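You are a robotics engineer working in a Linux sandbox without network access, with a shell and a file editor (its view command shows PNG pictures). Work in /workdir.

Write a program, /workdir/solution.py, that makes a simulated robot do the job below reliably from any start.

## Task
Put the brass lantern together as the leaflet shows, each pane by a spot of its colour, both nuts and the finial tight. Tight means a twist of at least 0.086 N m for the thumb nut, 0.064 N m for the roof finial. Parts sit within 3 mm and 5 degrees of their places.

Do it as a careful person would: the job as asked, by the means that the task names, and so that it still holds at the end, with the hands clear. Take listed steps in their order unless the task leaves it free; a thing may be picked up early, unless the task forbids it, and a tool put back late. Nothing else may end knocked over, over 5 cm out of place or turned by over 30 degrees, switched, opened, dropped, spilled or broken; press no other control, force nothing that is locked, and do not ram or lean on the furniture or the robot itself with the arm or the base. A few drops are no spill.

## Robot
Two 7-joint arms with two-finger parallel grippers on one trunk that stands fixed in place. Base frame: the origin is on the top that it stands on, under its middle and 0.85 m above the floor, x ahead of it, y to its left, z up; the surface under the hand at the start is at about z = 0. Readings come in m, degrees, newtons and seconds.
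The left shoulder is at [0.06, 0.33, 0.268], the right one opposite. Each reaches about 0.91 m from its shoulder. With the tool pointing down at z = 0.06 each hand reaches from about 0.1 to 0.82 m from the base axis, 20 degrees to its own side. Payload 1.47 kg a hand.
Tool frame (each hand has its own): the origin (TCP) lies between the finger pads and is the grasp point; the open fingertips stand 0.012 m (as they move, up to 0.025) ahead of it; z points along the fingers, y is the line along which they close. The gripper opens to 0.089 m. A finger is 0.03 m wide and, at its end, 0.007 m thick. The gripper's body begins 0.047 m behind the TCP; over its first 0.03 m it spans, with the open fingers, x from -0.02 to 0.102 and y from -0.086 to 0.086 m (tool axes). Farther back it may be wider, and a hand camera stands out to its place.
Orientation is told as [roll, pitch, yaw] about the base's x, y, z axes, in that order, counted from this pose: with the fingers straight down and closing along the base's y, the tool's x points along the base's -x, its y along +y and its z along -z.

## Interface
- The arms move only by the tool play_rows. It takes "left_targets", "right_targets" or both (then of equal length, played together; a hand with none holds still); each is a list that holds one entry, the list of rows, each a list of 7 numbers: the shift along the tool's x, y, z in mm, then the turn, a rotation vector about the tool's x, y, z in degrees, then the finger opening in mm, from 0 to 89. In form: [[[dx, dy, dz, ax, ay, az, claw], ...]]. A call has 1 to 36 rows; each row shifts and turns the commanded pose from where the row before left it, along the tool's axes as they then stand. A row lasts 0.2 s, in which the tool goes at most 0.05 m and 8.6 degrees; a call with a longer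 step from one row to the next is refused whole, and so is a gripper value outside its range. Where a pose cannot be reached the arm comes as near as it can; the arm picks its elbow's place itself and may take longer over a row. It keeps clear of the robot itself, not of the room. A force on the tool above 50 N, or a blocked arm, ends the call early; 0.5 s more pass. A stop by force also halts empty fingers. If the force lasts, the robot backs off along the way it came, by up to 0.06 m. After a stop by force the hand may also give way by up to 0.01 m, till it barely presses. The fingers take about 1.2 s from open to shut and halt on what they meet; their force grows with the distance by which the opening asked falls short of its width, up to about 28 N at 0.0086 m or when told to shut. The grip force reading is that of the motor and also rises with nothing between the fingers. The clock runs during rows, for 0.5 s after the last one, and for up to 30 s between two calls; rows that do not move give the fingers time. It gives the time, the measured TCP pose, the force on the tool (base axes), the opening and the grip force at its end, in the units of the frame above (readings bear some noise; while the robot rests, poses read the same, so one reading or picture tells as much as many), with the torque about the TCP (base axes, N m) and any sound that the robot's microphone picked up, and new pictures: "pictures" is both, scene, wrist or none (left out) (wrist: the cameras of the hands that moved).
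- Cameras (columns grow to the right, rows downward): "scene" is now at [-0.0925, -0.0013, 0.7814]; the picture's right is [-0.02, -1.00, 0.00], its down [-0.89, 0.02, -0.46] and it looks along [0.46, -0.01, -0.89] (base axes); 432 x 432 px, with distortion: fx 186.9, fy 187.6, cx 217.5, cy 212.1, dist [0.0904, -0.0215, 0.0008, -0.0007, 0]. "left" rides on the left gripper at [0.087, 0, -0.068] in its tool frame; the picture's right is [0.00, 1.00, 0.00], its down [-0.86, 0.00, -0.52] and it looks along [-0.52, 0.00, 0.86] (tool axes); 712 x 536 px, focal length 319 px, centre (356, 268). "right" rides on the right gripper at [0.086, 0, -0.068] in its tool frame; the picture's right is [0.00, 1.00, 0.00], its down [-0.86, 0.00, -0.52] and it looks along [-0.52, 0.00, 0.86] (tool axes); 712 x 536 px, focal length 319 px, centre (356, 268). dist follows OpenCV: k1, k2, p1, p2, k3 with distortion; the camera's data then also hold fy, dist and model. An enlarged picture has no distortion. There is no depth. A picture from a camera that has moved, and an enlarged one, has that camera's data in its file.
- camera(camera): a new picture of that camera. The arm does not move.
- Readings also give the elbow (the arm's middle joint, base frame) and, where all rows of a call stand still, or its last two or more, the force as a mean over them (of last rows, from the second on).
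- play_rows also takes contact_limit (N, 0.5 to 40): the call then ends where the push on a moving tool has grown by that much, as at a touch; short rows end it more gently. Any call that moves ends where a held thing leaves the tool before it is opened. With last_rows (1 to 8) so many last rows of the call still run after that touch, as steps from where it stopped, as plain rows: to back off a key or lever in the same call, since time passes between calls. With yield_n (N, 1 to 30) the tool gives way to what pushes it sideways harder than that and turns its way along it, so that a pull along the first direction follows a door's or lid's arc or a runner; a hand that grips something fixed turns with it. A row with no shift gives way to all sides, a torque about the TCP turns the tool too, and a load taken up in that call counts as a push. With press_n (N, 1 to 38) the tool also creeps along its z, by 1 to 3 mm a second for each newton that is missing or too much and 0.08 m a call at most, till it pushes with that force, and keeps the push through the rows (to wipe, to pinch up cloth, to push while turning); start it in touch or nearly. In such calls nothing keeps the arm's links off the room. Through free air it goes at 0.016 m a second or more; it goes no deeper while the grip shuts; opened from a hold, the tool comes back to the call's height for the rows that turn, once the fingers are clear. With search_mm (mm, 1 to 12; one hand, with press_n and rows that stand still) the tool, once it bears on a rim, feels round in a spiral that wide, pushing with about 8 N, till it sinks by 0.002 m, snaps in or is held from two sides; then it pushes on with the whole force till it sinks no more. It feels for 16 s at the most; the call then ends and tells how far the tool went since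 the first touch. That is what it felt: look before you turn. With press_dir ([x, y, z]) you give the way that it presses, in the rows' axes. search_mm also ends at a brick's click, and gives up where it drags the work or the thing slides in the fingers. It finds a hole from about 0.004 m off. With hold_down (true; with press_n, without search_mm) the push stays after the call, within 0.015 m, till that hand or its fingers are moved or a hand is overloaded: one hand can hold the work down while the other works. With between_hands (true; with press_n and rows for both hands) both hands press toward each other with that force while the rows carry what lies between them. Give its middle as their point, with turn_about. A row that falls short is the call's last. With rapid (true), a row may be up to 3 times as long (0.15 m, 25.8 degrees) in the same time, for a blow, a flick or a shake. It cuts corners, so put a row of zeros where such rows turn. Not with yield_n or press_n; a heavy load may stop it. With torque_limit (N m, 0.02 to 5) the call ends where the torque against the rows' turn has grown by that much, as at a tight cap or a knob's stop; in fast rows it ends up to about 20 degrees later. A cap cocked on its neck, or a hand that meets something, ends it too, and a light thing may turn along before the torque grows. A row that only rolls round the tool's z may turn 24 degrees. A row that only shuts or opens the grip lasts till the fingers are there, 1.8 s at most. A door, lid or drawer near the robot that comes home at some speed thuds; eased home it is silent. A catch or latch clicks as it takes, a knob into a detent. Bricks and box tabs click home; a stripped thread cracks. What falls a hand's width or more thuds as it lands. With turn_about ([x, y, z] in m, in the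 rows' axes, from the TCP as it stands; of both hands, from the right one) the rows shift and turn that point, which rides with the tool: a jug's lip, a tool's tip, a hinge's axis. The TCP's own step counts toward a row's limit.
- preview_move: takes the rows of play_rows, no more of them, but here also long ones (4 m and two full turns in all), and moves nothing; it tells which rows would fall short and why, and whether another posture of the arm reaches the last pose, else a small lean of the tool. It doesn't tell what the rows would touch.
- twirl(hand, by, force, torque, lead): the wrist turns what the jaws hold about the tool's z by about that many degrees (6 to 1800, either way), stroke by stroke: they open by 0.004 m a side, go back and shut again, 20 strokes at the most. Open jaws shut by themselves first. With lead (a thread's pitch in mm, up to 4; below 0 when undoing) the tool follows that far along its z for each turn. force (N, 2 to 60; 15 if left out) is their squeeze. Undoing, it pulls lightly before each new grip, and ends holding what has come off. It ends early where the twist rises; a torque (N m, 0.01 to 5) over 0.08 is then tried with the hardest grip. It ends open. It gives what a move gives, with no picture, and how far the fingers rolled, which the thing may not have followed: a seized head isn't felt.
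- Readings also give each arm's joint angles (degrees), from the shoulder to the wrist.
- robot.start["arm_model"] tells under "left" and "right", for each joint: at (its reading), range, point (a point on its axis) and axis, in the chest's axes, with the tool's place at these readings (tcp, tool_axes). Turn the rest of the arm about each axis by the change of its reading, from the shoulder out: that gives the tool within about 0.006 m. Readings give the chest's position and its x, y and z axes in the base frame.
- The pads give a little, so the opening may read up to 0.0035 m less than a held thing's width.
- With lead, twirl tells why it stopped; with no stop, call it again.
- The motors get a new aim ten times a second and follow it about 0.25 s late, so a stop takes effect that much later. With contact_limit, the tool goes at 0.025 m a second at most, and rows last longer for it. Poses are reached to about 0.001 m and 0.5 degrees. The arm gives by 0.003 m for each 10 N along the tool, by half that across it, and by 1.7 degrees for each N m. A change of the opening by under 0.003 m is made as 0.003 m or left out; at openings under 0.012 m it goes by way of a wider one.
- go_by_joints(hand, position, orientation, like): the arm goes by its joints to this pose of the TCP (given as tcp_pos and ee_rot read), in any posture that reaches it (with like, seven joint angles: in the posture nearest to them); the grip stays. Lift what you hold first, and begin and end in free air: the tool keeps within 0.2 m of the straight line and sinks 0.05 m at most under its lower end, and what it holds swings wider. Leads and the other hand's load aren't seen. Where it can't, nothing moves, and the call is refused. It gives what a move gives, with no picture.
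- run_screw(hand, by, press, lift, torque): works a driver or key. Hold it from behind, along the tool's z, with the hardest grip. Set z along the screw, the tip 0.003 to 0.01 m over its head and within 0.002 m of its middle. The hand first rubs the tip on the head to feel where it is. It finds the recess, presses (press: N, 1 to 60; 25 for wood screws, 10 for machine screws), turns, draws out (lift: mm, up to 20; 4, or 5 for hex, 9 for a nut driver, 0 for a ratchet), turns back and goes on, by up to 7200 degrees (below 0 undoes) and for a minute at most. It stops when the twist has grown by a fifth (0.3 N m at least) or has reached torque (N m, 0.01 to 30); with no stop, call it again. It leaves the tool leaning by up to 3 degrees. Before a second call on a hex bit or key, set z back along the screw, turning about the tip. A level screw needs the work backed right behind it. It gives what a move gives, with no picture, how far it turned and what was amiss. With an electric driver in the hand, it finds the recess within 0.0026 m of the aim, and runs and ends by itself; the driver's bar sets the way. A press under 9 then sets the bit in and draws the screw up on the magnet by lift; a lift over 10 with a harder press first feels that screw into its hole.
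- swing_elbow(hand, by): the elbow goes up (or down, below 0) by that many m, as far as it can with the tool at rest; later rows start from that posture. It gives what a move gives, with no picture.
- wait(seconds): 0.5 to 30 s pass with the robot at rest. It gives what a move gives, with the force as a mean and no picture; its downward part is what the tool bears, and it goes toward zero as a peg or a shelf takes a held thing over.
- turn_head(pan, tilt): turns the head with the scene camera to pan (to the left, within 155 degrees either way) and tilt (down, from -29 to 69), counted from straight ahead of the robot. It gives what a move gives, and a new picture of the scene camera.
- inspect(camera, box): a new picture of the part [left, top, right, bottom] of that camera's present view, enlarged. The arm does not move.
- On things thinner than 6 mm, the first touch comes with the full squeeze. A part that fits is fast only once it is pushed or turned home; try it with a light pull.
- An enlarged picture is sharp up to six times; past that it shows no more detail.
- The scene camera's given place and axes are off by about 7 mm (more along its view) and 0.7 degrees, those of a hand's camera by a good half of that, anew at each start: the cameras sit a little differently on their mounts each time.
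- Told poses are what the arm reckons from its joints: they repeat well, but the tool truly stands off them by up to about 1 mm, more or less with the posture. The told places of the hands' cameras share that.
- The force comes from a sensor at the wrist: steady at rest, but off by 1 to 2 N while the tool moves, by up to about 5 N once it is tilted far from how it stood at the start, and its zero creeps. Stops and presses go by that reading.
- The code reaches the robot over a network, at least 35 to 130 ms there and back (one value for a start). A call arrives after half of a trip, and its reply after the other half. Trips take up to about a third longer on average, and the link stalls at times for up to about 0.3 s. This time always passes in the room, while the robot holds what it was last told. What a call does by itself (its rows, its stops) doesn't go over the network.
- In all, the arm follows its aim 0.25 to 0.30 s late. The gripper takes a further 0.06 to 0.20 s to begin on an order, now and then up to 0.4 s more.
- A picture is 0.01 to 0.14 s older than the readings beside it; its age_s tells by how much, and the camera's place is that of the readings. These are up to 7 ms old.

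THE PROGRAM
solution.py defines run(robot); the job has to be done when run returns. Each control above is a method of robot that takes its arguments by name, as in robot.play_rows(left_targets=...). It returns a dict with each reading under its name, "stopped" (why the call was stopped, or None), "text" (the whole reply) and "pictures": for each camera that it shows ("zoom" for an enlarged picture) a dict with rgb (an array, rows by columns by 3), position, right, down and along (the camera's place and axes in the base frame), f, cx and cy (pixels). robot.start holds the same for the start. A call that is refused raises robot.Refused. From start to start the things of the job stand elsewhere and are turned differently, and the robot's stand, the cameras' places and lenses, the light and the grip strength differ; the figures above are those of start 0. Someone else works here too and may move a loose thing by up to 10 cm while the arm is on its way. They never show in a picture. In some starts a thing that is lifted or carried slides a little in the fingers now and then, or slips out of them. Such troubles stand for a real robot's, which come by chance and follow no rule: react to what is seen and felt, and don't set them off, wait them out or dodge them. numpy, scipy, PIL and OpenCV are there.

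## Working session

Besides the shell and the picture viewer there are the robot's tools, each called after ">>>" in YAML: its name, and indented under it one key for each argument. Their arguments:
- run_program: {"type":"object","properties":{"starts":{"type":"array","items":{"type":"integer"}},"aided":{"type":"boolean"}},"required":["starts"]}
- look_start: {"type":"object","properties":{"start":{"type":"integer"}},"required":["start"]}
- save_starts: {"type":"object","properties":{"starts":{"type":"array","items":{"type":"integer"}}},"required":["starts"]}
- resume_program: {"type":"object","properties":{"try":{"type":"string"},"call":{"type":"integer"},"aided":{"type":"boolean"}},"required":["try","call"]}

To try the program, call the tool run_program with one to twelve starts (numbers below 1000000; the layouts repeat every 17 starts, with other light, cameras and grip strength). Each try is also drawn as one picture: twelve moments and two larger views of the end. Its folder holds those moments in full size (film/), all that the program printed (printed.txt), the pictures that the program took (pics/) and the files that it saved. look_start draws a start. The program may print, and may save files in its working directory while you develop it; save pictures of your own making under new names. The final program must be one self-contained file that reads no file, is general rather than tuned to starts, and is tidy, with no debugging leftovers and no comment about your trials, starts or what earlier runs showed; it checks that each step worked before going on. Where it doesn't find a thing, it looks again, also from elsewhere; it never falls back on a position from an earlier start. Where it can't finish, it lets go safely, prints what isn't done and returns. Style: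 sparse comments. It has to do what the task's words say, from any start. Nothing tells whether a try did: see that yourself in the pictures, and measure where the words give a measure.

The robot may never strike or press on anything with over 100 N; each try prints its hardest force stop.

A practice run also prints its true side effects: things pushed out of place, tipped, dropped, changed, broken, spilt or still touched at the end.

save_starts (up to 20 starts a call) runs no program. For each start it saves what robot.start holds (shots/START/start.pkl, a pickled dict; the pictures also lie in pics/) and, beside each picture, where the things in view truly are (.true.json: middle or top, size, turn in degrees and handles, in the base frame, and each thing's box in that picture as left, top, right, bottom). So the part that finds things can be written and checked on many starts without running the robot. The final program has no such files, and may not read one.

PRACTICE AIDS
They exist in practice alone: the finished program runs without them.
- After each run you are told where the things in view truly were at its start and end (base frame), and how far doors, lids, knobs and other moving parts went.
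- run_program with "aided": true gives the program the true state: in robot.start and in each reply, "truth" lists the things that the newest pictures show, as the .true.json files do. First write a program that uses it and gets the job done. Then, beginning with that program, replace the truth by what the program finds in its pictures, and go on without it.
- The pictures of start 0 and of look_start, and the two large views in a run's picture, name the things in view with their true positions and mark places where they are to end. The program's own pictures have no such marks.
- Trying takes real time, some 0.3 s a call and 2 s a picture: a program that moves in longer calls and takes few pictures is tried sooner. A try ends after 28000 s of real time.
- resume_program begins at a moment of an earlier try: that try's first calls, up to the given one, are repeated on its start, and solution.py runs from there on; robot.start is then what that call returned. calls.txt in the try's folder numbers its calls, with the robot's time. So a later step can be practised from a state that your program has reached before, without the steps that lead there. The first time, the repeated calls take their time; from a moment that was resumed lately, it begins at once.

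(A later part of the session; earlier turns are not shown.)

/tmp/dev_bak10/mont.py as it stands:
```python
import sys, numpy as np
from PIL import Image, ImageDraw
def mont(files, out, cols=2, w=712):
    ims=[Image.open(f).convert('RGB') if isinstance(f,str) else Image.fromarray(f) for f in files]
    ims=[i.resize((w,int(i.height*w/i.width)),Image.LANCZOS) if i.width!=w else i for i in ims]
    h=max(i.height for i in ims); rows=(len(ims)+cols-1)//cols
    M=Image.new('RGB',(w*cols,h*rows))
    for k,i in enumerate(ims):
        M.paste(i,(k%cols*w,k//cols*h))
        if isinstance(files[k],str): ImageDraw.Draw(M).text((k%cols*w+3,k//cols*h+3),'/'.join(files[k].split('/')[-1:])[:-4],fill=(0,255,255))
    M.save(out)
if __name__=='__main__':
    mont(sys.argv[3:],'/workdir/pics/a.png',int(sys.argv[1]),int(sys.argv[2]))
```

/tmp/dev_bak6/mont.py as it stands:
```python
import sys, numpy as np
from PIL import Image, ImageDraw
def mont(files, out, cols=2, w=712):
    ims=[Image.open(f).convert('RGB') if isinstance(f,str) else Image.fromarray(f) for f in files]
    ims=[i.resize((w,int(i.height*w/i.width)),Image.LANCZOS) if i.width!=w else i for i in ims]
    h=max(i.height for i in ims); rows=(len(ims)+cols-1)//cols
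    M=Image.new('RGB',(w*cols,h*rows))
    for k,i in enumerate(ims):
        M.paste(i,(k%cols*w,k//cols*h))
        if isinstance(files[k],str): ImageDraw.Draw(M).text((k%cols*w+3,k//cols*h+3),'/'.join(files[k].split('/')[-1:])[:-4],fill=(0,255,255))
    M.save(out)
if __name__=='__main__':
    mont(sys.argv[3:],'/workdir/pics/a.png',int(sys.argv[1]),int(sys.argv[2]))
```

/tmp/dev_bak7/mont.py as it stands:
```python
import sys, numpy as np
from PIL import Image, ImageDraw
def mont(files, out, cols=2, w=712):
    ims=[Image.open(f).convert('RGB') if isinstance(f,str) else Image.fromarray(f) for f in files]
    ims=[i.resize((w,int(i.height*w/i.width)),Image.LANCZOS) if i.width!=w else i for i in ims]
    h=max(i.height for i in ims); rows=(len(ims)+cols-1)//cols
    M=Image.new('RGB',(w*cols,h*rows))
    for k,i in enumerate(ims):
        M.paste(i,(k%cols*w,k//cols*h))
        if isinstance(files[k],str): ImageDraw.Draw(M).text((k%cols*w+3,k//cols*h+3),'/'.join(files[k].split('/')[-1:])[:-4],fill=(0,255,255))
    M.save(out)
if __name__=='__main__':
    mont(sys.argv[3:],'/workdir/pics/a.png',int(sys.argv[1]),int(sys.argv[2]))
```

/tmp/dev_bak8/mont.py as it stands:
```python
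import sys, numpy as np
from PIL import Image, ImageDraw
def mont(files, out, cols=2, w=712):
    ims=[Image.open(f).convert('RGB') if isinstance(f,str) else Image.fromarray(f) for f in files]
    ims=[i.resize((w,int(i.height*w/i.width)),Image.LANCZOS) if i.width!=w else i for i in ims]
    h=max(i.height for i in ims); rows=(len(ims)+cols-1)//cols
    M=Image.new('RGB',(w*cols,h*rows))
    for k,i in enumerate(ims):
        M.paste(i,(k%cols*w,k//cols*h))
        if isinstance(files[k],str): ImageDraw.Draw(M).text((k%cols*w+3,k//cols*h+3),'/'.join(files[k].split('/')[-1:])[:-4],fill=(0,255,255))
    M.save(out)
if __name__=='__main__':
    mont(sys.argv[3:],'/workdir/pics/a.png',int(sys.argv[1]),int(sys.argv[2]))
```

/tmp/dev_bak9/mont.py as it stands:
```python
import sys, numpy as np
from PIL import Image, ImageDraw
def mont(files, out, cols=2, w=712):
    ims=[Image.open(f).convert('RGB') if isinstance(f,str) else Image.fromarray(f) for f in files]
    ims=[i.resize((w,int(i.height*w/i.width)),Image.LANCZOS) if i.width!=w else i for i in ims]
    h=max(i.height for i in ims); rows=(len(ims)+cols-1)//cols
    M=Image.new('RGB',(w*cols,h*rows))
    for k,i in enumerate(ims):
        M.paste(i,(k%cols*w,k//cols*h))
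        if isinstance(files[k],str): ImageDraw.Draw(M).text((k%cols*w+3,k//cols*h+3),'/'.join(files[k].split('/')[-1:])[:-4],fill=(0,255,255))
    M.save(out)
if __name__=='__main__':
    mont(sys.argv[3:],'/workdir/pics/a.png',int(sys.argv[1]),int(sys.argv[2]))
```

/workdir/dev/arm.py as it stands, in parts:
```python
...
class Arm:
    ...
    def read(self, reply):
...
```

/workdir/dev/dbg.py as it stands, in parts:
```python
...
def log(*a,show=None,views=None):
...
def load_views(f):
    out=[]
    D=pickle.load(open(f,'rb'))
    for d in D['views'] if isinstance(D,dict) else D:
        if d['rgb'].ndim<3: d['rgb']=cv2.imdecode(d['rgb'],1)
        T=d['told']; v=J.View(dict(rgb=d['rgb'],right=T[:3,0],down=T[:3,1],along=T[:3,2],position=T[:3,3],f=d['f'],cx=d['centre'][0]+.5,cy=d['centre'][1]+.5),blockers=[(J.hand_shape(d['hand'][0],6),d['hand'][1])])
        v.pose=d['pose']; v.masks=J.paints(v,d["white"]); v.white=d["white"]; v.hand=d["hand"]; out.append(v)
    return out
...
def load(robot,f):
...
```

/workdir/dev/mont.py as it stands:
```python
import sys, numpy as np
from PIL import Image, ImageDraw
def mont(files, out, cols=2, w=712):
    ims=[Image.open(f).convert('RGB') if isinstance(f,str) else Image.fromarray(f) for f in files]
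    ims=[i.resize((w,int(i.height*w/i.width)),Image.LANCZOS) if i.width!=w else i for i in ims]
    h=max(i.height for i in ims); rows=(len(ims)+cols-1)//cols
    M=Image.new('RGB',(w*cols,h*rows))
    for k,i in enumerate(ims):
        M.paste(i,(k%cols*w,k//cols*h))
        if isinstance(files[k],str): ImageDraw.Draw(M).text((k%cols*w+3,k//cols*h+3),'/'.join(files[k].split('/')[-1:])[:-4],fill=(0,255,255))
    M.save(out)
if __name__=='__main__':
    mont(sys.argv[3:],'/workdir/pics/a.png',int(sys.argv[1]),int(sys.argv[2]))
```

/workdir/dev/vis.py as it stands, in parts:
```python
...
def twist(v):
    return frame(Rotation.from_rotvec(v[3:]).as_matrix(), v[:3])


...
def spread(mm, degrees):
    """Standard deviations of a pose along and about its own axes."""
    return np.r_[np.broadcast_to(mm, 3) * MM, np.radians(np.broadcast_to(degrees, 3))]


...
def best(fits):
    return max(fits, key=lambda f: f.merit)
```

```bash
cd /workdir/dev; grep -v '^S[0-9]*$' /workdir/runs/044_start68/log.txt | awk -F/ '$1+0>=575' | cut -c1-220; grep lowered /workdir/runs/044_start68/log.txt | cut -c1-100 | head -20
```

```text
576/1278 grip nut 0.0204 [0.2 -0.8 0.2 0.1 -0.1 -0.1] 
582/1293 hold nut [-0.6 -0.1 0.5 0.1 0.7 0.4] 0.6503 0.0204 #80
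584/1297 lowered [-0.4029 0.7945 0.2678] -0.1487 [0.4 -0.4 1.1] 
590/1308 sight nut [0.2222 0.1494 0.0229] d [-0.0001 0.0013 0.0006] tilt 87.34 0.7717 0.9622 #81
592/1313 sight nut [0.2219 0.1488 0.0221] d [-0.0003 -0.0006 -0.0008] tilt 87.04 0.7863 0.9419 #82
592/1313 plan move nut right 15 [-0.1801 -0.1051 -0.9780] [0.2224 0.1781 0.0155] [0.2620 0.2198 0.9397] 7.799 
596/1349 sight nut [0.2217 0.1490 0.0222] d [-0.0001 0.0002 0.0001] tilt 87.11 0.7693 0.9074 #83
599/1355 grip nut 0.0204 [-0.9 0.0 -0.5 -0.0 0.0 -0.2] 
605/1369   stop play_rows stopped in row 29 (right hand): the held thing left the tool; the commanded pose is now the measured one 
605/1369   sound thud 
605 setback: the part slipped out of the fingers 
636/1422 search [('nut', ([0.18, 0.137, 0.025], 88, -132))] 
639/1430 sight nut [0.1782 0.1369 0.0220] d [-0.0022 -0.0002 -0.0034] tilt 86.75 0.8077 0.9401 #84
641/1435 sight nut [0.1782 0.1367 0.0219] d [0.0000 -0.0002 -0.0001] tilt 86.86 0.8238 0.8777 #85
641/1435 plan move nut right 15 [-0.1410 -0.1495 -0.9787] [0.3312 -0.2922 0.0155] [0.0594 -0.3368 0.9397] 8.862 
645/1469 sight nut [0.1782 0.1368 0.0218] d [-0.0001 0.0001 -0.0002] tilt 86.89 0.8124 0.9072 #86
648/1475 grip nut 0.0204 [-0.1 0.1 -0.9 -0.0 0.1 -0.2] 
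655/1491 hold nut [-1.2 -0.1 -0.6 -0.0 3.0 -0.1] 0.7034 0.02 #87
657/1496 lowered [-0.7446 -0.0842 0.0055] -0.59 [0.1000 0.2000 1.0000] 
659/1499 plan seat nut right 115 -74.88 cost 2.532 tilt 0.0001146 
665/1514 sight nut [0.3304 -0.2926 0.0251] d [-0.0008 -0.0004 0.0001] tilt 0.2017 0.7851 0.9398 #88
668/1520 grip nut 0.0208 [0.2 -0.1 0.8 -0.2 0.1 0.1] 
674/1531 hold nut [0.1 -0.2 -0.7 0.3 -0.2 0.1] 0.6423 0.0208 #89
676/1532 lantern roof [0.2914 0.0178 0.1144] d [-0.9 -0.5 0.8 -0.1 -0.1 -0.6] 0.594 #90
677/1532 stud [-1.5 0.7 -0.0] 0.8119 #91
679/1536 lowered [0.3 0.7 -2.8] 2.849 [0.0000 0.5000 0.6000] 
680/1540   stop play_rows stopped in row 5 (right hand): it sank and bears again, or is held from two sides; the commanded pose is now the measured one 
680/1540 feel -5.55 [0.0005 -0.0032 -0.0063] 
683/1596 twirl [0.2914 0.0819 0.1596] 0.0308 {'stopped': None, 't': 1595.5, 'fingers rolled': 900.0, 'strokes': 6} 
684/1629 twirl [0.2919 0.0818 0.1591] 0.0308 {'stopped': 'the twist at the wrist rose to the torque asked for', 't': 1629.1, 'fingers rolled': 192.0, 'strokes': 4} 
687/1632 tight [-0.5217 0.1721 0.0120] 0.7319 #92
691/1637 sight finial [0.1435 -0.2382 0.0143] d [0.0012 -0.0009 0.0020] tilt 90 0.775 0.9012 #93
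693/1640 sight finial [0.1429 -0.2386 0.0141] d [-0.0006 -0.0004 -0.0002] tilt 90.13 0.7826 0.8625 #94
693/1640 plan move finial right 35 [-0.5696 0.1889 -0.7999] [0.3512 -0.3023 0.0120] [0.0 0.0 1.0] 22.8 
702/1690 sight finial [0.1431 -0.2385 0.0136] d [0.0002 0.0001 -0.0005] tilt 89.68 0.7333 0.8187 #95
705/1697 grip finial 0.0288 [-0.3 0.3 -2.9 0.1 0.0 0.0] 
714/1716 hold finial [0.2 0.2 1.1 0.4 0.2 0.2] 0.5882 0.0288 #96
716/1720 lowered [-0.4713 -0.6928 -0.3721] -0.1755 [0.4 0.5 1.0] 
718/1723 plan seat finial right -30 -60.49 cost 2.108 tilt 0.0001146 
724/1741 sight finial [0.3512 -0.3024 0.0344] d [-0.0000 -0.0002 0.0000] tilt 0.5275 0.71 0.9321 #97
727/1747 grip finial 0.0284 [-0.3 0.1 1.1 0.1 -0.1 0.2] 
733/1755 hold finial [-0.2 -0.6 -0.6 -0.2 0.2 -0.0] 0.5101 0.0284 #98
735/1757 lantern roof [0.2922 0.0175 0.1147] d [0.2 0.8 0.3 -0.1 -0.1 -0.3] 0.6721 #99
736/1757 stud [0.0279 0.1759 0.0040] 0.6162 #100
738/1760 lowered [-0.4776 0.2244 0.5537] -0.5543 [0.0000 0.1000 0.7000] 
741/1816 twirl [0.2934 0.0172 0.2190] 0.0424 {'stopped': None, 't': 1816.5, 'fingers rolled': 900.0, 'strokes': 6} 
742/1879 twirl [0.2935 0.0176 0.2156] 0.0424 {'stopped': None, 't': 1879.0, 'fingers rolled': 900.0, 'strokes': 6} 
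743/1916 twirl [0.2932 0.0172 0.2149] 0.0424 {'stopped': 'the twist at the wrist rose to the torque asked for', 't': 1916.0, 'fingers rolled': 368.0, 'strokes': 4} 
746/1919 tight [0.0171 0.3700 -0.5694] 0.5716 #101
751 the lantern is together 
85/174 lowered [0.4739 -0.6777 -0.1897] 0.1853 [0.0 -0.5 1.4] 
112/229 lowered [-0.3972 0.0278 0.5766] -0.5823 [0.2000 -0.4000 0.3000] 
132/270 lowered [-0.2529 -0.0754 -0.3404] 0.3969 [0.0 0.2 1.2] 
153/315 lowered [0.8652 -0.0912 -0.7782] 0.34 [-0.5000 0.1000 1.0000] 
175/361 lowered [0.1758 -0.6417 -0.4519] 0.392 [-0.5000 0.4000 0.6000] 
196/406 lowered [-0.3410 -0.2483 -0.0950] 0.2292 [0.5 -1.7 0.9] 
217/448 lowered [0.4070 -0.2117 -0.0973] -0.08462 [0.3000 0.6000 0.7000] 
238/492 lowered [-6.4 -0.2 -13.1] 14.56 [-0.3 -1.1 -0.6] 
240/495 lowered [0.0837 -0.6992 0.0035] -0.03801 [-0.1 -0.1 1.0] 
269/546 lowered [0.7310 0.9915 0.0927] -0.09089 [0.0 -0.2 1.1] 
292/593 lowered [0.4 0.3 -2.0] 2.031 [-0.1 -0.1 1.1] 
324/654 lowered [0.2 0.4 -1.3] 1.338 [-0.1 0.2 1.1] 
349/701 lowered [-0.5430 -0.1930 -0.4131] 0.4176 [-0.2 0.2 1.2] 
372/747 lowered [-0.4898 -0.6475 -0.7941] 0.7962 [0.2 0.4 1.1] 
434/858 lowered [0.1584 0.1061 -0.9123] 0.8337 [-0.3 -0.4 1.4] 
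459/904 lowered [-0.8 0.6 -1.3] 1.507 [-0.2 0.0 1.0] 
480/943 lowered [0.7 0.1 -3.0] 3.042 [0.2000 0.2000 -0.4000] 
508/1020 lowered [1.0 0.1 -0.2] -0.09683 [0.3000 0.1000 0.7000] 
533/1095 lowered [0.3 -0.8 1.2] -0.4407 [-0.2000 0.0000 0.8000] 
556/1135 lowered [0.6 0.3 -4.4] 4.423 [0.2000 0.1000 0.4000] 
```

View /workdir/runs/044_start68/film.png

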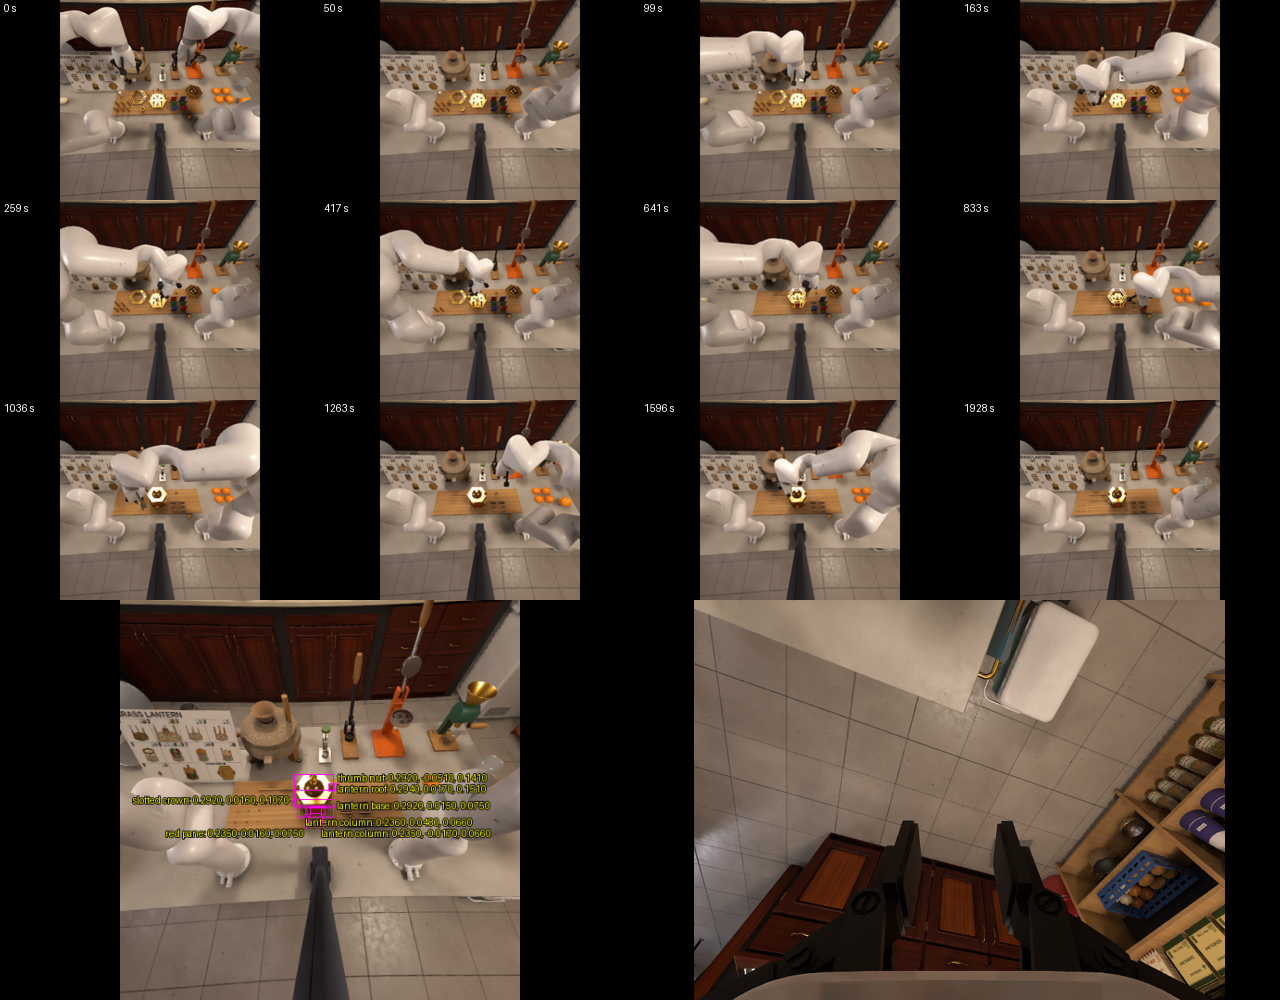

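```bash
cd /workdir/dev; grep -v '^S[0-9]*$' /workdir/runs/044_start68/log.txt | awk -F/ '$1+0>=440 && $1+0<575' | cut -c1-200; echo; for d in /workdir/runs/04[24]_start*; do echo $(basename $d) $(grep -B2 -h lowered $d/log.txt | grep -A2 'hold [a-z]* pane' | grep -A1 'lantern crown' | grep lowered | sed 's/.*\] \(-\?[0-9.]*\) \[.*/\1/' | awk '{printf "%.1f ",$1}'); done
```

```text
440/867 sight green pane [0.2363 -0.1944 0.0584] d [-0.0004 -0.0006 0.0000] tilt 0.2713 0.6982 0.9145 #56
442/872 sight green pane [0.2366 -0.1942 0.0585] d [0.0002 0.0002 0.0001] tilt 0.2106 0.6816 0.9014 #57
442/872 plan seat green pane right -90.2 -30.27 cost 8.749 tilt 16 
446/878 sight green pane [0.2364 -0.1941 0.0585] d [-0.0001 0.0001 -0.0000] tilt 0.2127 0.6593 0.7501 #58
449/884 grip green pane 0.0044 [0.2 0.1 -0.2 0.1 0.1 0.1] 
455/893 marks [-0.3626 -0.08787 0.585] 0.04434 
455/893 hold green pane [-0.2 0.0 -0.4 0.0 0.6 -0.0] 1 0.0044 #59
457/895 lantern crown [0.2912 0.0170 0.1032] d [-0.2 -0.4 -0.3 0.1 -0.1 -0.1] 0.6609 #60
459/904 lowered [-0.8 0.6 -1.3] 1.507 [-0.2 0.0 1.0] 
461/907 plan seat roof right 26.95 -75.37 cost 4.641 tilt 0.0001146 
467/919 sight roof [0.3806 -0.3232 0.0472] d [0.0006 0.0006 -0.0010] tilt 7.619 0.7573 0.9058 #61
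470/925 grip roof 0.022 [0.7 0.1 -0.2 -0.0 0.2 0.1] 
476/934 lantern crown [0.2923 0.0171 0.1034] d [1.0 -0.5 0.3 0.0 -0.0 -0.1] 0.7219 #62
478/938 hold roof [-1.1 -0.6 -0.1 0.3 -0.1 -0.2] 0.6667 0.022 #63
480/943 lowered [0.7 0.1 -3.0] 3.042 [0.2000 0.2000 -0.4000] 
486/952 sight nut [0.3996 0.0076 0.0222] d [-0.0004 -0.0001 -0.0008] tilt 87.38 0.8458 0.9358 #64
490/958 sight nut [0.3995 0.0078 0.0220] d [-0.0001 0.0002 -0.0001] tilt 87.23 0.8111 0.9271 #65
490/958 plan move nut right None [-0.2603 -0.2551 -0.9312] [0.2110 0.1416 0.0223] [0.8660 0.5000 0.0000] 32.99 
496/992 sight nut [0.3996 0.0078 0.0217] d [0.0001 0.0000 -0.0004] tilt 87.07 0.7594 0.9113 #66
499/999 grip nut 0.0208 [0.1 -0.1 -0.3 0.1 -0.2 -0.1] 
506/1016 hold nut [1.0 0.3 -0.3 0.3 0.3 0.6] 0.6805 0.0208 #67
508/1020 lowered [1.0 0.1 -0.2] -0.09683 [0.3000 0.1000 0.7000] 
514/1031 sight nut [0.2218 0.1458 0.0231] d [-0.0005 -0.0022 0.0007] tilt 86.72 0.7544 0.9559 #68
516/1036 sight nut [0.2214 0.1450 0.0220] d [-0.0004 -0.0008 -0.0010] tilt 86.95 0.7817 0.9325 #69
516/1036 plan move nut right 15 [-0.1807 -0.1014 -0.9783] [0.2224 0.1781 0.0155] [0.2620 0.2198 0.9397] 8.016 
520/1067 sight nut [0.2213 0.1453 0.0221] d [-0.0001 0.0002 0.0000] tilt 87 0.7756 0.9163 #70
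523/1073 grip nut 0.0204 [-0.4 -0.7 -0.7 -0.1 -0.0 0.2] 
531/1091 hold nut [0.3 -0.7 0.0 -0.2 -0.3 0.2] 0.6875 0.0204 #71
533/1095 lowered [0.3 -0.8 1.2] -0.4407 [-0.2000 0.0000 0.8000] 
535/1098 plan seat nut right -95 -75.45 cost 1 tilt 0.0001146 
542/1114 sight nut [0.2225 0.1796 0.0251] d [0.0002 0.0015 0.0001] tilt 0.2388 0.8162 0.9258 #72
545/1120 grip nut 0.0208 [0.1 -0.2 -0.4 0.2 0.1 0.2] 
551/1129 hold nut [0.1 -0.3 -0.1 0.0 -0.1 0.1] 0.6602 0.0208 #73
553/1130 lantern roof [0.2919 0.0169 0.1136] d [0.2 -0.3 2.2 0.0 0.1 0.6] 0.4398 #74
554/1130 stud [-1.0 0.6 -0.0] 0.649 #75
556/1135 lowered [0.6 0.3 -4.4] 4.423 [0.2000 0.1000 0.4000] 
557/1140   stop play_rows stopped in row 5 (right hand): it sank and bears again, or is held from two sides; the commanded pose is now the measured one 
557/1140 feel -3.875 [0.0002 -0.0022 -0.0061] 
560/1194 twirl [0.2914 -0.0505 0.1600] 0.0308 {'stopped': None, 't': 1193.9, 'fingers rolled': 900.0, 'strokes': 6} 
561/1220 twirl [0.2917 -0.0503 0.1586] 0.0308 {'stopped': 'the twist at the wrist rose to the torque asked for', 't': 1219.8, 'fingers rolled': 215.0, 'strokes': 3} 
564/1222 tight [0.0310 0.0743 0.8424] 0.622 #76
567/1228 sight nut [0.3656 -0.1541 0.0230] d [-0.0001 0.0011 0.0007] tilt 86.87 0.8058 0.9682 #77
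569/1233 sight nut [0.3651 -0.1542 0.0224] d [-0.0004 -0.0002 -0.0007] tilt 86.96 0.7987 0.9344 #78
569/1233 plan move nut right None [0.3053 0.0519 -0.9508] [0.2110 0.1416 0.0223] [0.8660 0.5000 0.0000] 14.25 
573/1272 sight nut [0.3652 -0.1545 0.0225] d [0.0001 -0.0002 0.0001] tilt 86.96 0.7627 0.9033 #79

042_start32 0.7 1.5 0.9 0.9 1.5 1.2
042_start33 0.9 1.5 4.4 0.8 0.5 0.7
042_start38 1.7 2.8 0.8 1.2 1.2
042_start42 1.3 0.4 52.6 2.1 1.1 1.3 0.4
042_start44 0.9 0.9 1.8 0.7 1.5 1.5
042_start47 1.7 0.8 2.2 54.1 56.4 13.8 1.2 1.5 0.4
044_start68 2.0 1.3 0.4 0.8 0.8 1.5
044_start69 0.7 0.6 1.0 1.5 0.7 84.1
044_start70 1.1 1.8 1.5 1.3 0.8 0.4
044_start71 1.9 1.4 1.7 1.9 0.4 0.0
044_start72 1.0 1.3 2.4 2.2 0.9 -0.0
044_start73 1.7 1.4 1.8 1.5 0.7 0.3
044_start74 0.6 1.1 0.3 -0.1 -0.4 0.7
044_start75 1.6 1.7 1.5 1.1 1.4 1.7
044_start76 1.1 0.1 0.0 -1.1 0.6
```

```bash
cd /workdir/dev; for d in /workdir/runs/044_start*; do echo $(basename $d) $(grep -A1 -h 'hold roof' $d/log.txt | grep lowered | cut -d' ' -f3-); grep twirl $d/log.txt | grep 'torque asked' | cut -d' ' -f3-5,20-24 | tr '\n' ' '; echo; done; D=/workdir/runs/044_start68; python mont.py 2 800 $D/o062.jpg $D/o063.jpg $D/o074.jpg $D/o090.jpg
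```

```text
044_start68 [0.7 0.1 -3.0] 3.042 [0.2000 0.2000 -0.4000]
[0.2917 -0.0503 0.1586] 1219.8, 'fingers rolled': 215.0, 'strokes': [0.2919 0.0818 0.1591] 1629.1, 'fingers rolled': 192.0, 'strokes': [0.2932 0.0172 0.2149] 1916.0, 'fingers rolled': 368.0, 'strokes': 
044_start69

044_start70 [0.0672 0.2777 -0.4605] 0.4602 [0.4 0.0 1.5]
[0.2920 -0.0603 0.1508] 1253.6, 'fingers rolled': 394.0, 'strokes': [0.2903 0.0719 0.1569] 1566.5, 'fingers rolled': 373.0, 'strokes': [0.2908 0.0073 0.2086] 2052.7, 'fingers rolled': 358.0, 'strokes': 
044_start71 [0.2911 0.4286 -0.4447] 0.4458 [0.0000 0.1000 -0.1000]
[0.2927 -0.0012 0.1558] 1298.9, 'fingers rolled': 353.0, 'strokes': [0.2919 0.1310 0.1569] 1657.9, 'fingers rolled': 372.0, 'strokes': [0.2920 0.0654 0.2128] 1925.5, 'fingers rolled': 343.0, 'strokes': 
044_start72 [-0.7432 -0.4623 -0.0236] 0.02043 [-0.1 0.1 1.7]
[0.2925 -0.0519 0.1584] 1438.5, 'fingers rolled': 379.0, 'strokes': [0.2924 0.0797 0.1543] 1777.4, 'fingers rolled': 372.0, 'strokes': [0.2935 0.0147 0.2120] 2241.4, 'fingers rolled': 340.0, 'strokes': 
044_start73 [-0.1 0.3 -3.3] 3.324 [0.4000 0.4000 0.5000]
[0.2909 -0.0509 0.1539] 1329.5, 'fingers rolled': 394.0, 'strokes': [0.2926 0.0811 0.1547] 1711.3, 'fingers rolled': 374.0, 'strokes': [0.2913 0.0172 0.2079] 2092.9, 'fingers rolled': 333.0, 'strokes': 
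044_start74 [-0.0644 -0.7260 -0.5390] 0.5394 [-0.1 -0.2 1.6]
[0.2924 -0.0511 0.1568] 1447.5, 'fingers rolled': 351.0, 'strokes': [0.2922 0.0819 0.1559] 2115.5, 'fingers rolled': 374.0, 'strokes': [0.2926 0.0155 0.2118] 2476.6, 'fingers rolled': 349.0, 'strokes': 
044_start75 [-0.0941 -0.3966 -0.0120] 0.01396 [-0.6000 0.4000 0.5000]
[0.2905 -0.0506 0.1548] 1281.1, 'fingers rolled': 375.0, 'strokes': [0.2874 0.0800 0.1554] 1591.6, 'fingers rolled': 379.0, 'strokes': [0.2903 0.0147 0.2126] 1958.0, 'fingers rolled': 339.0, 'strokes': 
044_start76 [0.5307 0.1842 -0.4178] 0.4232 [0.0000 0.0000 -0.4000]
[0.2276 0.0186 0.1569] 1317.8, 'fingers rolled': 381.0, 'strokes': [0.3567 -0.0045 0.1594] 1643.5, 'fingers rolled': 372.0, 'strokes': [0.2941 0.0070 0.2127] 2095.9, 'fingers rolled': 353.0, 'strokes': 
```

View /workdir/pics/a.png

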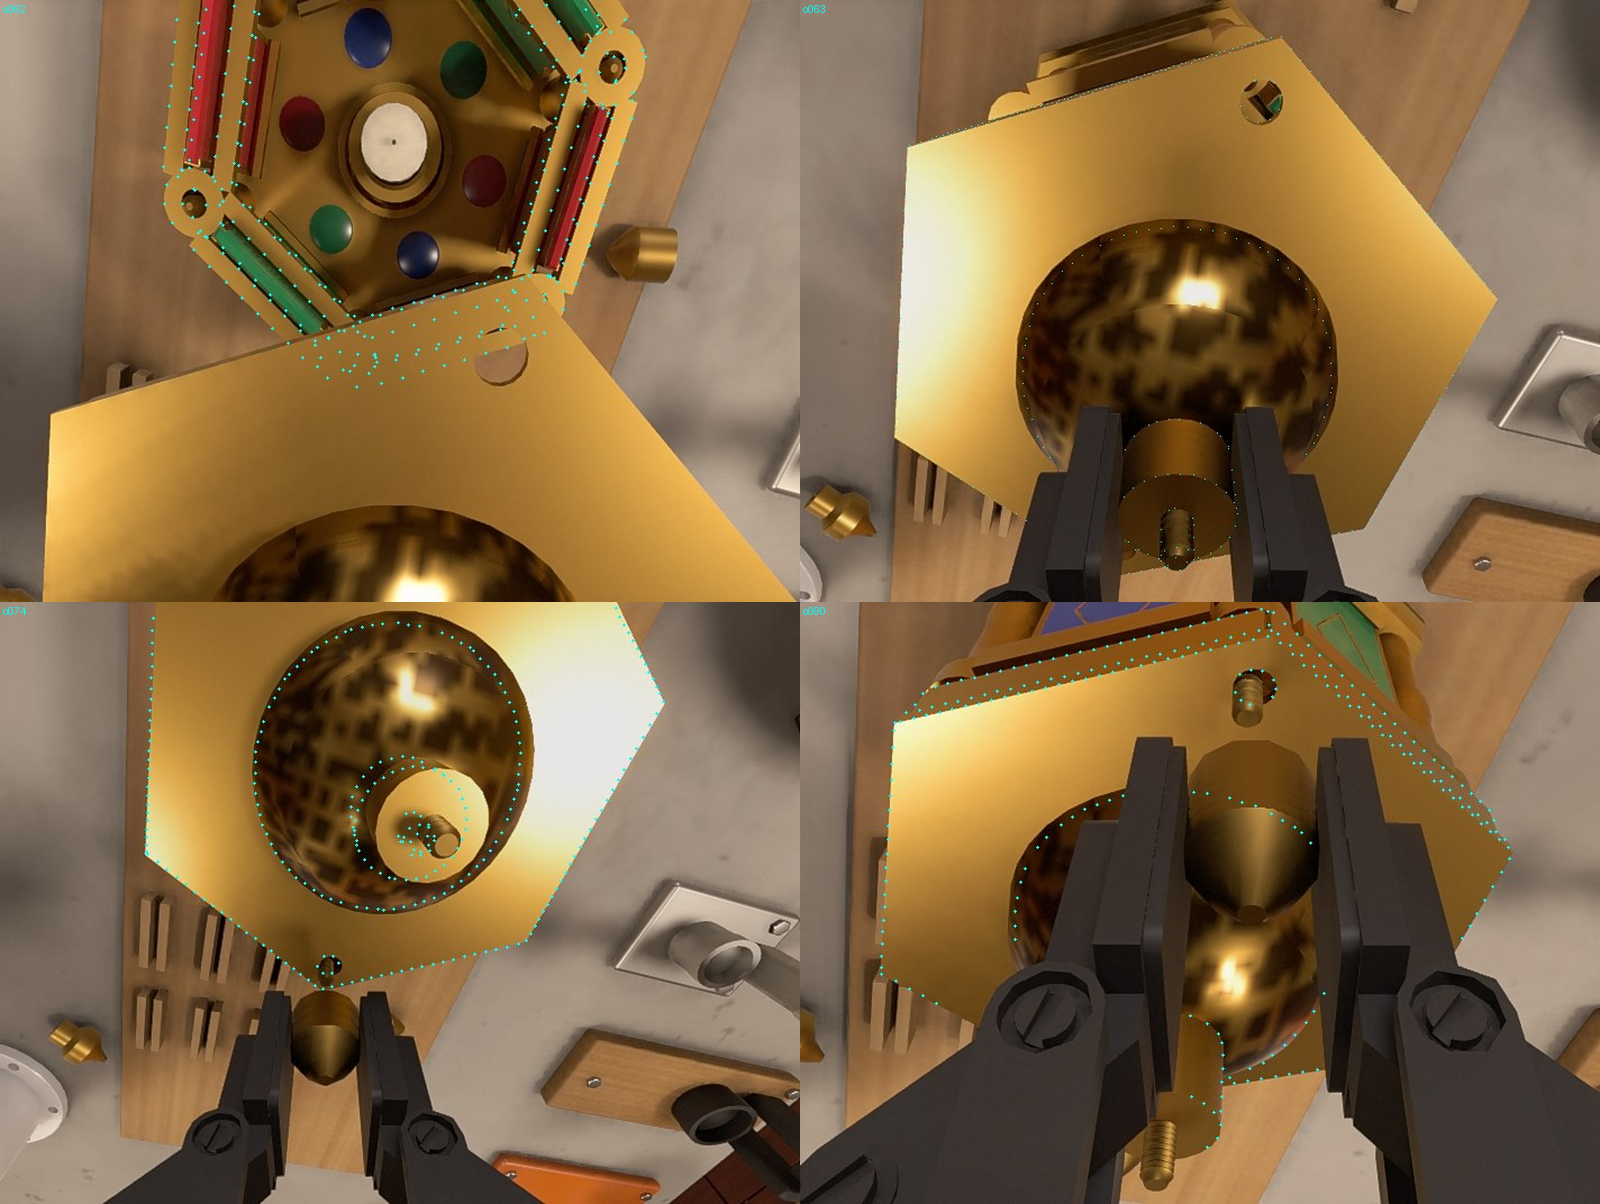

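```bash
cd /workdir/dev; cat > t_x.py <<'EOF'
from dbg import *
from job import *
import glob,re
del print
for d in sorted(glob.glob('../runs/044_start*')):
    L=open(d+'/log.txt').read()
    crown=re.findall(r'lantern crown .*#(\d+)',L)
    if 'lantern roof' not in L: continue
    C=pickle.load(open(d+'/o%03d.pkl'%int(crown[-1]),'rb'))['T']
    for n in re.findall(r'lantern roof .*#(\d+)',L):
        f=d+'/o%03d.pkl'%int(n); D=pickle.load(open(f,'rb')); v=load_views(f)[0]
        fits=[fit(ROOF.shape,D['T']@twist(np.r_[0,0,0,np.radians([a,b]),0]),[v],spread(3,(3,3,2)),5*MM) for a,b in ((0,0),(3,0),(-3,0),(0,3),(0,-3))]
        r=best(fits); print(d[-2:],n,'share %.2f'%r.share,((r.pose-C)[:3,3]*1e3-[0,0,8]).round(1),'tilt',np.degrees(r.pose[:2,2]).round(1))
EOF
python t_x.py; ls /workdir/runs/008_start7 | head -30
```

```text
68 74 share 0.67 [0.6 0.4 3.5] tilt [ 2.6 -0. ]
68 90 share 0.57 [-0.9  0.7  3.1] tilt [ 0.1 -0.1]
68 99 share 0.63 [-0.1  0.5  3.3] tilt [ 0.2 -0. ]
70 71 share 0.65 [0.3 0.2 0.4] tilt [-0.   0.1]
70 80 share 0.65 [-1.1 -7.3  0.2] tilt [-0.1  0. ]
70 95 share 0.55 [-1.1 -7.3  0.2] tilt [-0.   0.2]
71 77 share 0.65 [-0.1  0.5  0.3] tilt [ 0.  -0.1]
71 90 share 0.58 [ 0.4  0.4 -0. ] tilt [ 0.1 -0.1]
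71 99 share 0.57 [0.3 0.8 0.3] tilt [-0.  -0.1]
72 83 share 0.44 [ 0.6  0.2 -0.1] tilt [-0.1  0.2]
72 96 share 0.54 [ 0.1  0.5 -0.3] tilt [-0.1  0. ]
72 107 share 0.53 [ 0.5  0.1 -0.1] tilt [-0.1  0.2]
73 74 share 0.63 [-0.1  0.3  3.2] tilt [ 2.4 -0.1]
73 87 share 0.47 [-1.7  0.6 -0.2] tilt [ 0.  -0.2]
73 100 share 0.47 [-1.5  1.2  0.1] tilt [-0.2 -0. ]
74 77 share 0.60 [0.4 0.5 0.1] tilt [-0.1  0.1]
74 97 share 0.49 [0.2 1.  0.1] tilt [ 0.  -0.1]
74 110 share 0.50 [0.5 0.8 0. ] tilt [-0.1 -0. ]
75 72 share 0.55 [ 0.5  0.8 -0.2] tilt [-0.1  0. ]
75 81 share 0.52 [0.5 0.8 0. ] tilt [-0.  -0.1]
75 94 share 0.53 [ 0.2 -0.1  0.2] tilt [-0.1  0.1]
76 77 share 0.57 [0.9 0.4 0.1] tilt [-0.1  0.1]
76 85 share 0.58 [1.4 0.7 0.4] tilt [-0.  0.]
76 101 share 0.41 [0.7 0.2 0.3] tilt [0. 0.]
c0.pkl
c1.pkl
c2.pkl
c3.pkl
c4.pkl
c5.pkl
calls.txt
film
film.png
finial0.pkl
finial1.pkl
finial2.pkl
nut0.pkl
nut1.pkl
nut2.pkl
pane0.pkl
pane1.pkl
pane2.pkl
pics
printed.txt
roof0.pkl
roof1.pkl
roof2.pkl
roof3.pkl
solution.py
```

```bash
cd /workdir/dev; grep -v '^S[0-9]*$' /workdir/runs/044_start69/log.txt | awk -F/ '$1+0>=425 && $1+0<670' | cut -c1-220; grep -B6 -A2 'lowered.* 4.4' ../runs/042_start33/log.txt | cut -c1-200
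```

```text
425/840 lowered [-0.0368 0.5828 -0.6912] 0.6635 [-0.1000 0.0000 1.0000] 
432/849 sight red pane [0.1835 -0.2944 0.0585] d [-0.0006 0.0002 -0.0000] tilt 0.6933 0.5772 0.7676 #56
434/851 sight red pane [0.1836 -0.2944 0.0585] d [0.0001 0.0000 0.0001] tilt 0.543 0.5924 0.8533 #57
434/851 plan seat red pane right 88.46 -12.89 cost 21.64 tilt 33 
441/862 sight red pane [0.1837 -0.2942 0.0585] d [0.0001 0.0002 -0.0000] tilt 0.3112 0.5514 0.9493 #58
444/868 grip red pane 0.0043 [-0.3 -0.3 0.0 0.1 -0.0 0.1] 
452/880 marks [-0.8 -2.1 -0.01091] 1.217 
452/880 hold red pane [-1.4 0.0 4.0 -0.0 -0.5 0.0] 1 0.0047 #59
454/881 lantern crown [0.2840 -0.0902 0.1032] d [1.3 -0.3 0.1 -0.0 -0.1 0.0] 0.525 #60
456/884 lowered [46.2 0.1 -70.3] 84.14 [-0.2000 -0.1000 0.7000] 
457 setback: the red pane does not go in 
488/938 search [('red pane', None) ('finial', None)] 
491/945 lantern crown [0.2826 -0.0900 0.1035] d [-1.4 -0.1 0.2 -0.0 0.1 -0.2] 0.5463 #61
493/949 lantern crown [0.2827 -0.0900 0.1034] d [0.1 0.0 -0.0 -0.0 -0.0 -0.0] 0.558 #62
493/949 into red pane 0.3974 True #63
499/963 around red pane [0.2849 -0.1491 0.2272] None 
507/979 around finial [0.3131 -0.5998 0.0232] None 
507 setback: the red pane is nowhere to be seen 
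532/1026 search [('red pane', None) ('finial', ([0.116, -0.434, 0.015], 94, -122))] 
534/1043 lantern crown [0.2829 -0.0903 0.1034] d [0.3 -0.2 -0.0 0.0 0.1 0.0] 0.5373 #64
536/1047 lantern crown [0.2828 -0.0898 0.1036] d [-0.2 0.4 0.2 -0.0 -0.0 -0.0] 0.5358 #65
536/1047 into red pane 0.3998 True #66
542/1060 around red pane [0.2849 -0.1491 0.2272] None 
542 setback: the red pane is nowhere to be seen 
570/1130 search [('red pane', None) ('finial', None)] 
573/1140 lantern crown [0.2828 -0.0899 0.1036] d [0.0 -0.1 0.0 0.0 0.1 -0.0] 0.5358 #67
575/1144 lantern crown [0.2829 -0.0901 0.1035] d [0.2 -0.2 -0.1 -0.1 -0.0 -0.0] 0.5475 #68
575/1144 into red pane 0.4045 True #69
581/1156 around red pane [0.2849 -0.1491 0.2272] None 
585 setback: the place is out of reach 
608/1217 search [('red pane', None) ('finial', ([0.314, -0.602, 0.023], 4, -157))] 
610/1234 lantern crown [0.2828 -0.0900 0.1036] d [-0.1 0.1 0.0 0.0 0.1 0.0] 0.5407 #70
612/1238 lantern crown [0.2828 -0.0898 0.1035] d [-0.0 0.2 -0.1 -0.0 -0.0 -0.0] 0.5351 #71
612/1238 into red pane 0.3958 True #72
618/1252 around red pane [0.2849 -0.1491 0.2272] None 
618 setback: the red pane is nowhere to be seen 
646/1302 search [('red pane', None) ('finial', None)] 
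649/1312 lantern crown [0.2828 -0.0899 0.1033] d [0.0 -0.1 -0.1 0.1 0.1 0.0] 0.5319 #73
651/1316 lantern crown [0.2831 -0.0897 0.1035] d [0.2 0.2 0.1 -0.0 -0.0 -0.0] 0.5611 #74
651/1316 into red pane 0.4058 True #75
657/1331 around red pane [0.2849 -0.1491 0.2272] None 
665/1369 around finial [0.3136 -0.6019 0.0229] None 
665 setback: the red pane is nowhere to be seen 
484/915 plan seat green pane right -89.71 66.23 cost 10.96 tilt 10 
490/924 sight green pane [0.2361 -0.2761 0.0584] d [0.0000 0.0000 -0.0000] tilt 0.2414 0.6089 0.7924 #50
493/929 grip green pane 0.0043 [-0.3 -0.5 -0.5 0.3 0.0 0.0] 
500/940 marks 3 [-0.2617 -0.0963 0.2745] 
500/940 hold green pane [-0.1 0.0 -0.2 0.0 0.3 -0.0] 1 0.0043 #51
502/941 lantern crown [0.2905 -0.0756 0.1034] d [0.8 0.7 0.1 0.1 0.1 -0.3] 0.6276 #52
504/950 lowered [-1.6 -0.3 -4.2] 4.409 [0.2 -0.2 1.2] 
S506
510/961 sight red pane [0.1961 -0.2761 0.0584] d [-0.0015 0.0002 0.0001] tilt 0.2816 0.6226 0.8697 #53
```

```bash
cd /workdir/dev; D=/workdir/runs/044_start69; python mont.py 2 800 $D/o059.jpg $D/o060.jpg $D/o062.jpg $D/o063.jpg; sed -n '452,470p' $D/calls.txt | cut -c1-200; grep -h ' into ' ../runs/*/log.txt | cut -c1-60 | awk '{print $3,$4,$5,$6}' | sort | uniq -c | head -70
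```

```text
452 879.7 s inspect
453 881.3 s play_rows
454 881.4 s inspect
455 883.0 s play_rows
456 884.3 s play_rows
457 885.8 s play_rows
458 887.8 s play_rows
459 889.1 s play_rows
460 890.0 s play_rows
461 891.5 s go_by_joints
462 893.3 s go_by_joints
463 894.9 s go_by_joints
464 897.5 s go_by_joints
465 899.9 s go_by_joints
466 901.4 s go_by_joints
467 903.8 s go_by_joints
468 905.4 s go_by_joints
469 905.5 s inspect
470 908.0 s go_by_joints
      1 blue pane 0.4169 False
      1 blue pane 0.4211 False
      1 blue pane 0.4238 False
      1 blue pane 0.4373 False
      1 blue pane 0.4383 False
      1 blue pane 0.4409 False
      1 blue pane 0.4447 False
      1 blue pane 0.4484 False
      1 blue pane 0.4595 False
      1 blue pane 0.574 True
      1 red pane 0.3958 True
      1 red pane 0.3974 True
      1 red pane 0.3998 True
      1 red pane 0.4045 True
      1 red pane 0.4058 True
      1 red pane 0.4206 True
      1 red pane 0.4285 True
      1 red pane 0.43 True
      1 red pane 0.4406 True
      1 red pane 0.441 True
```

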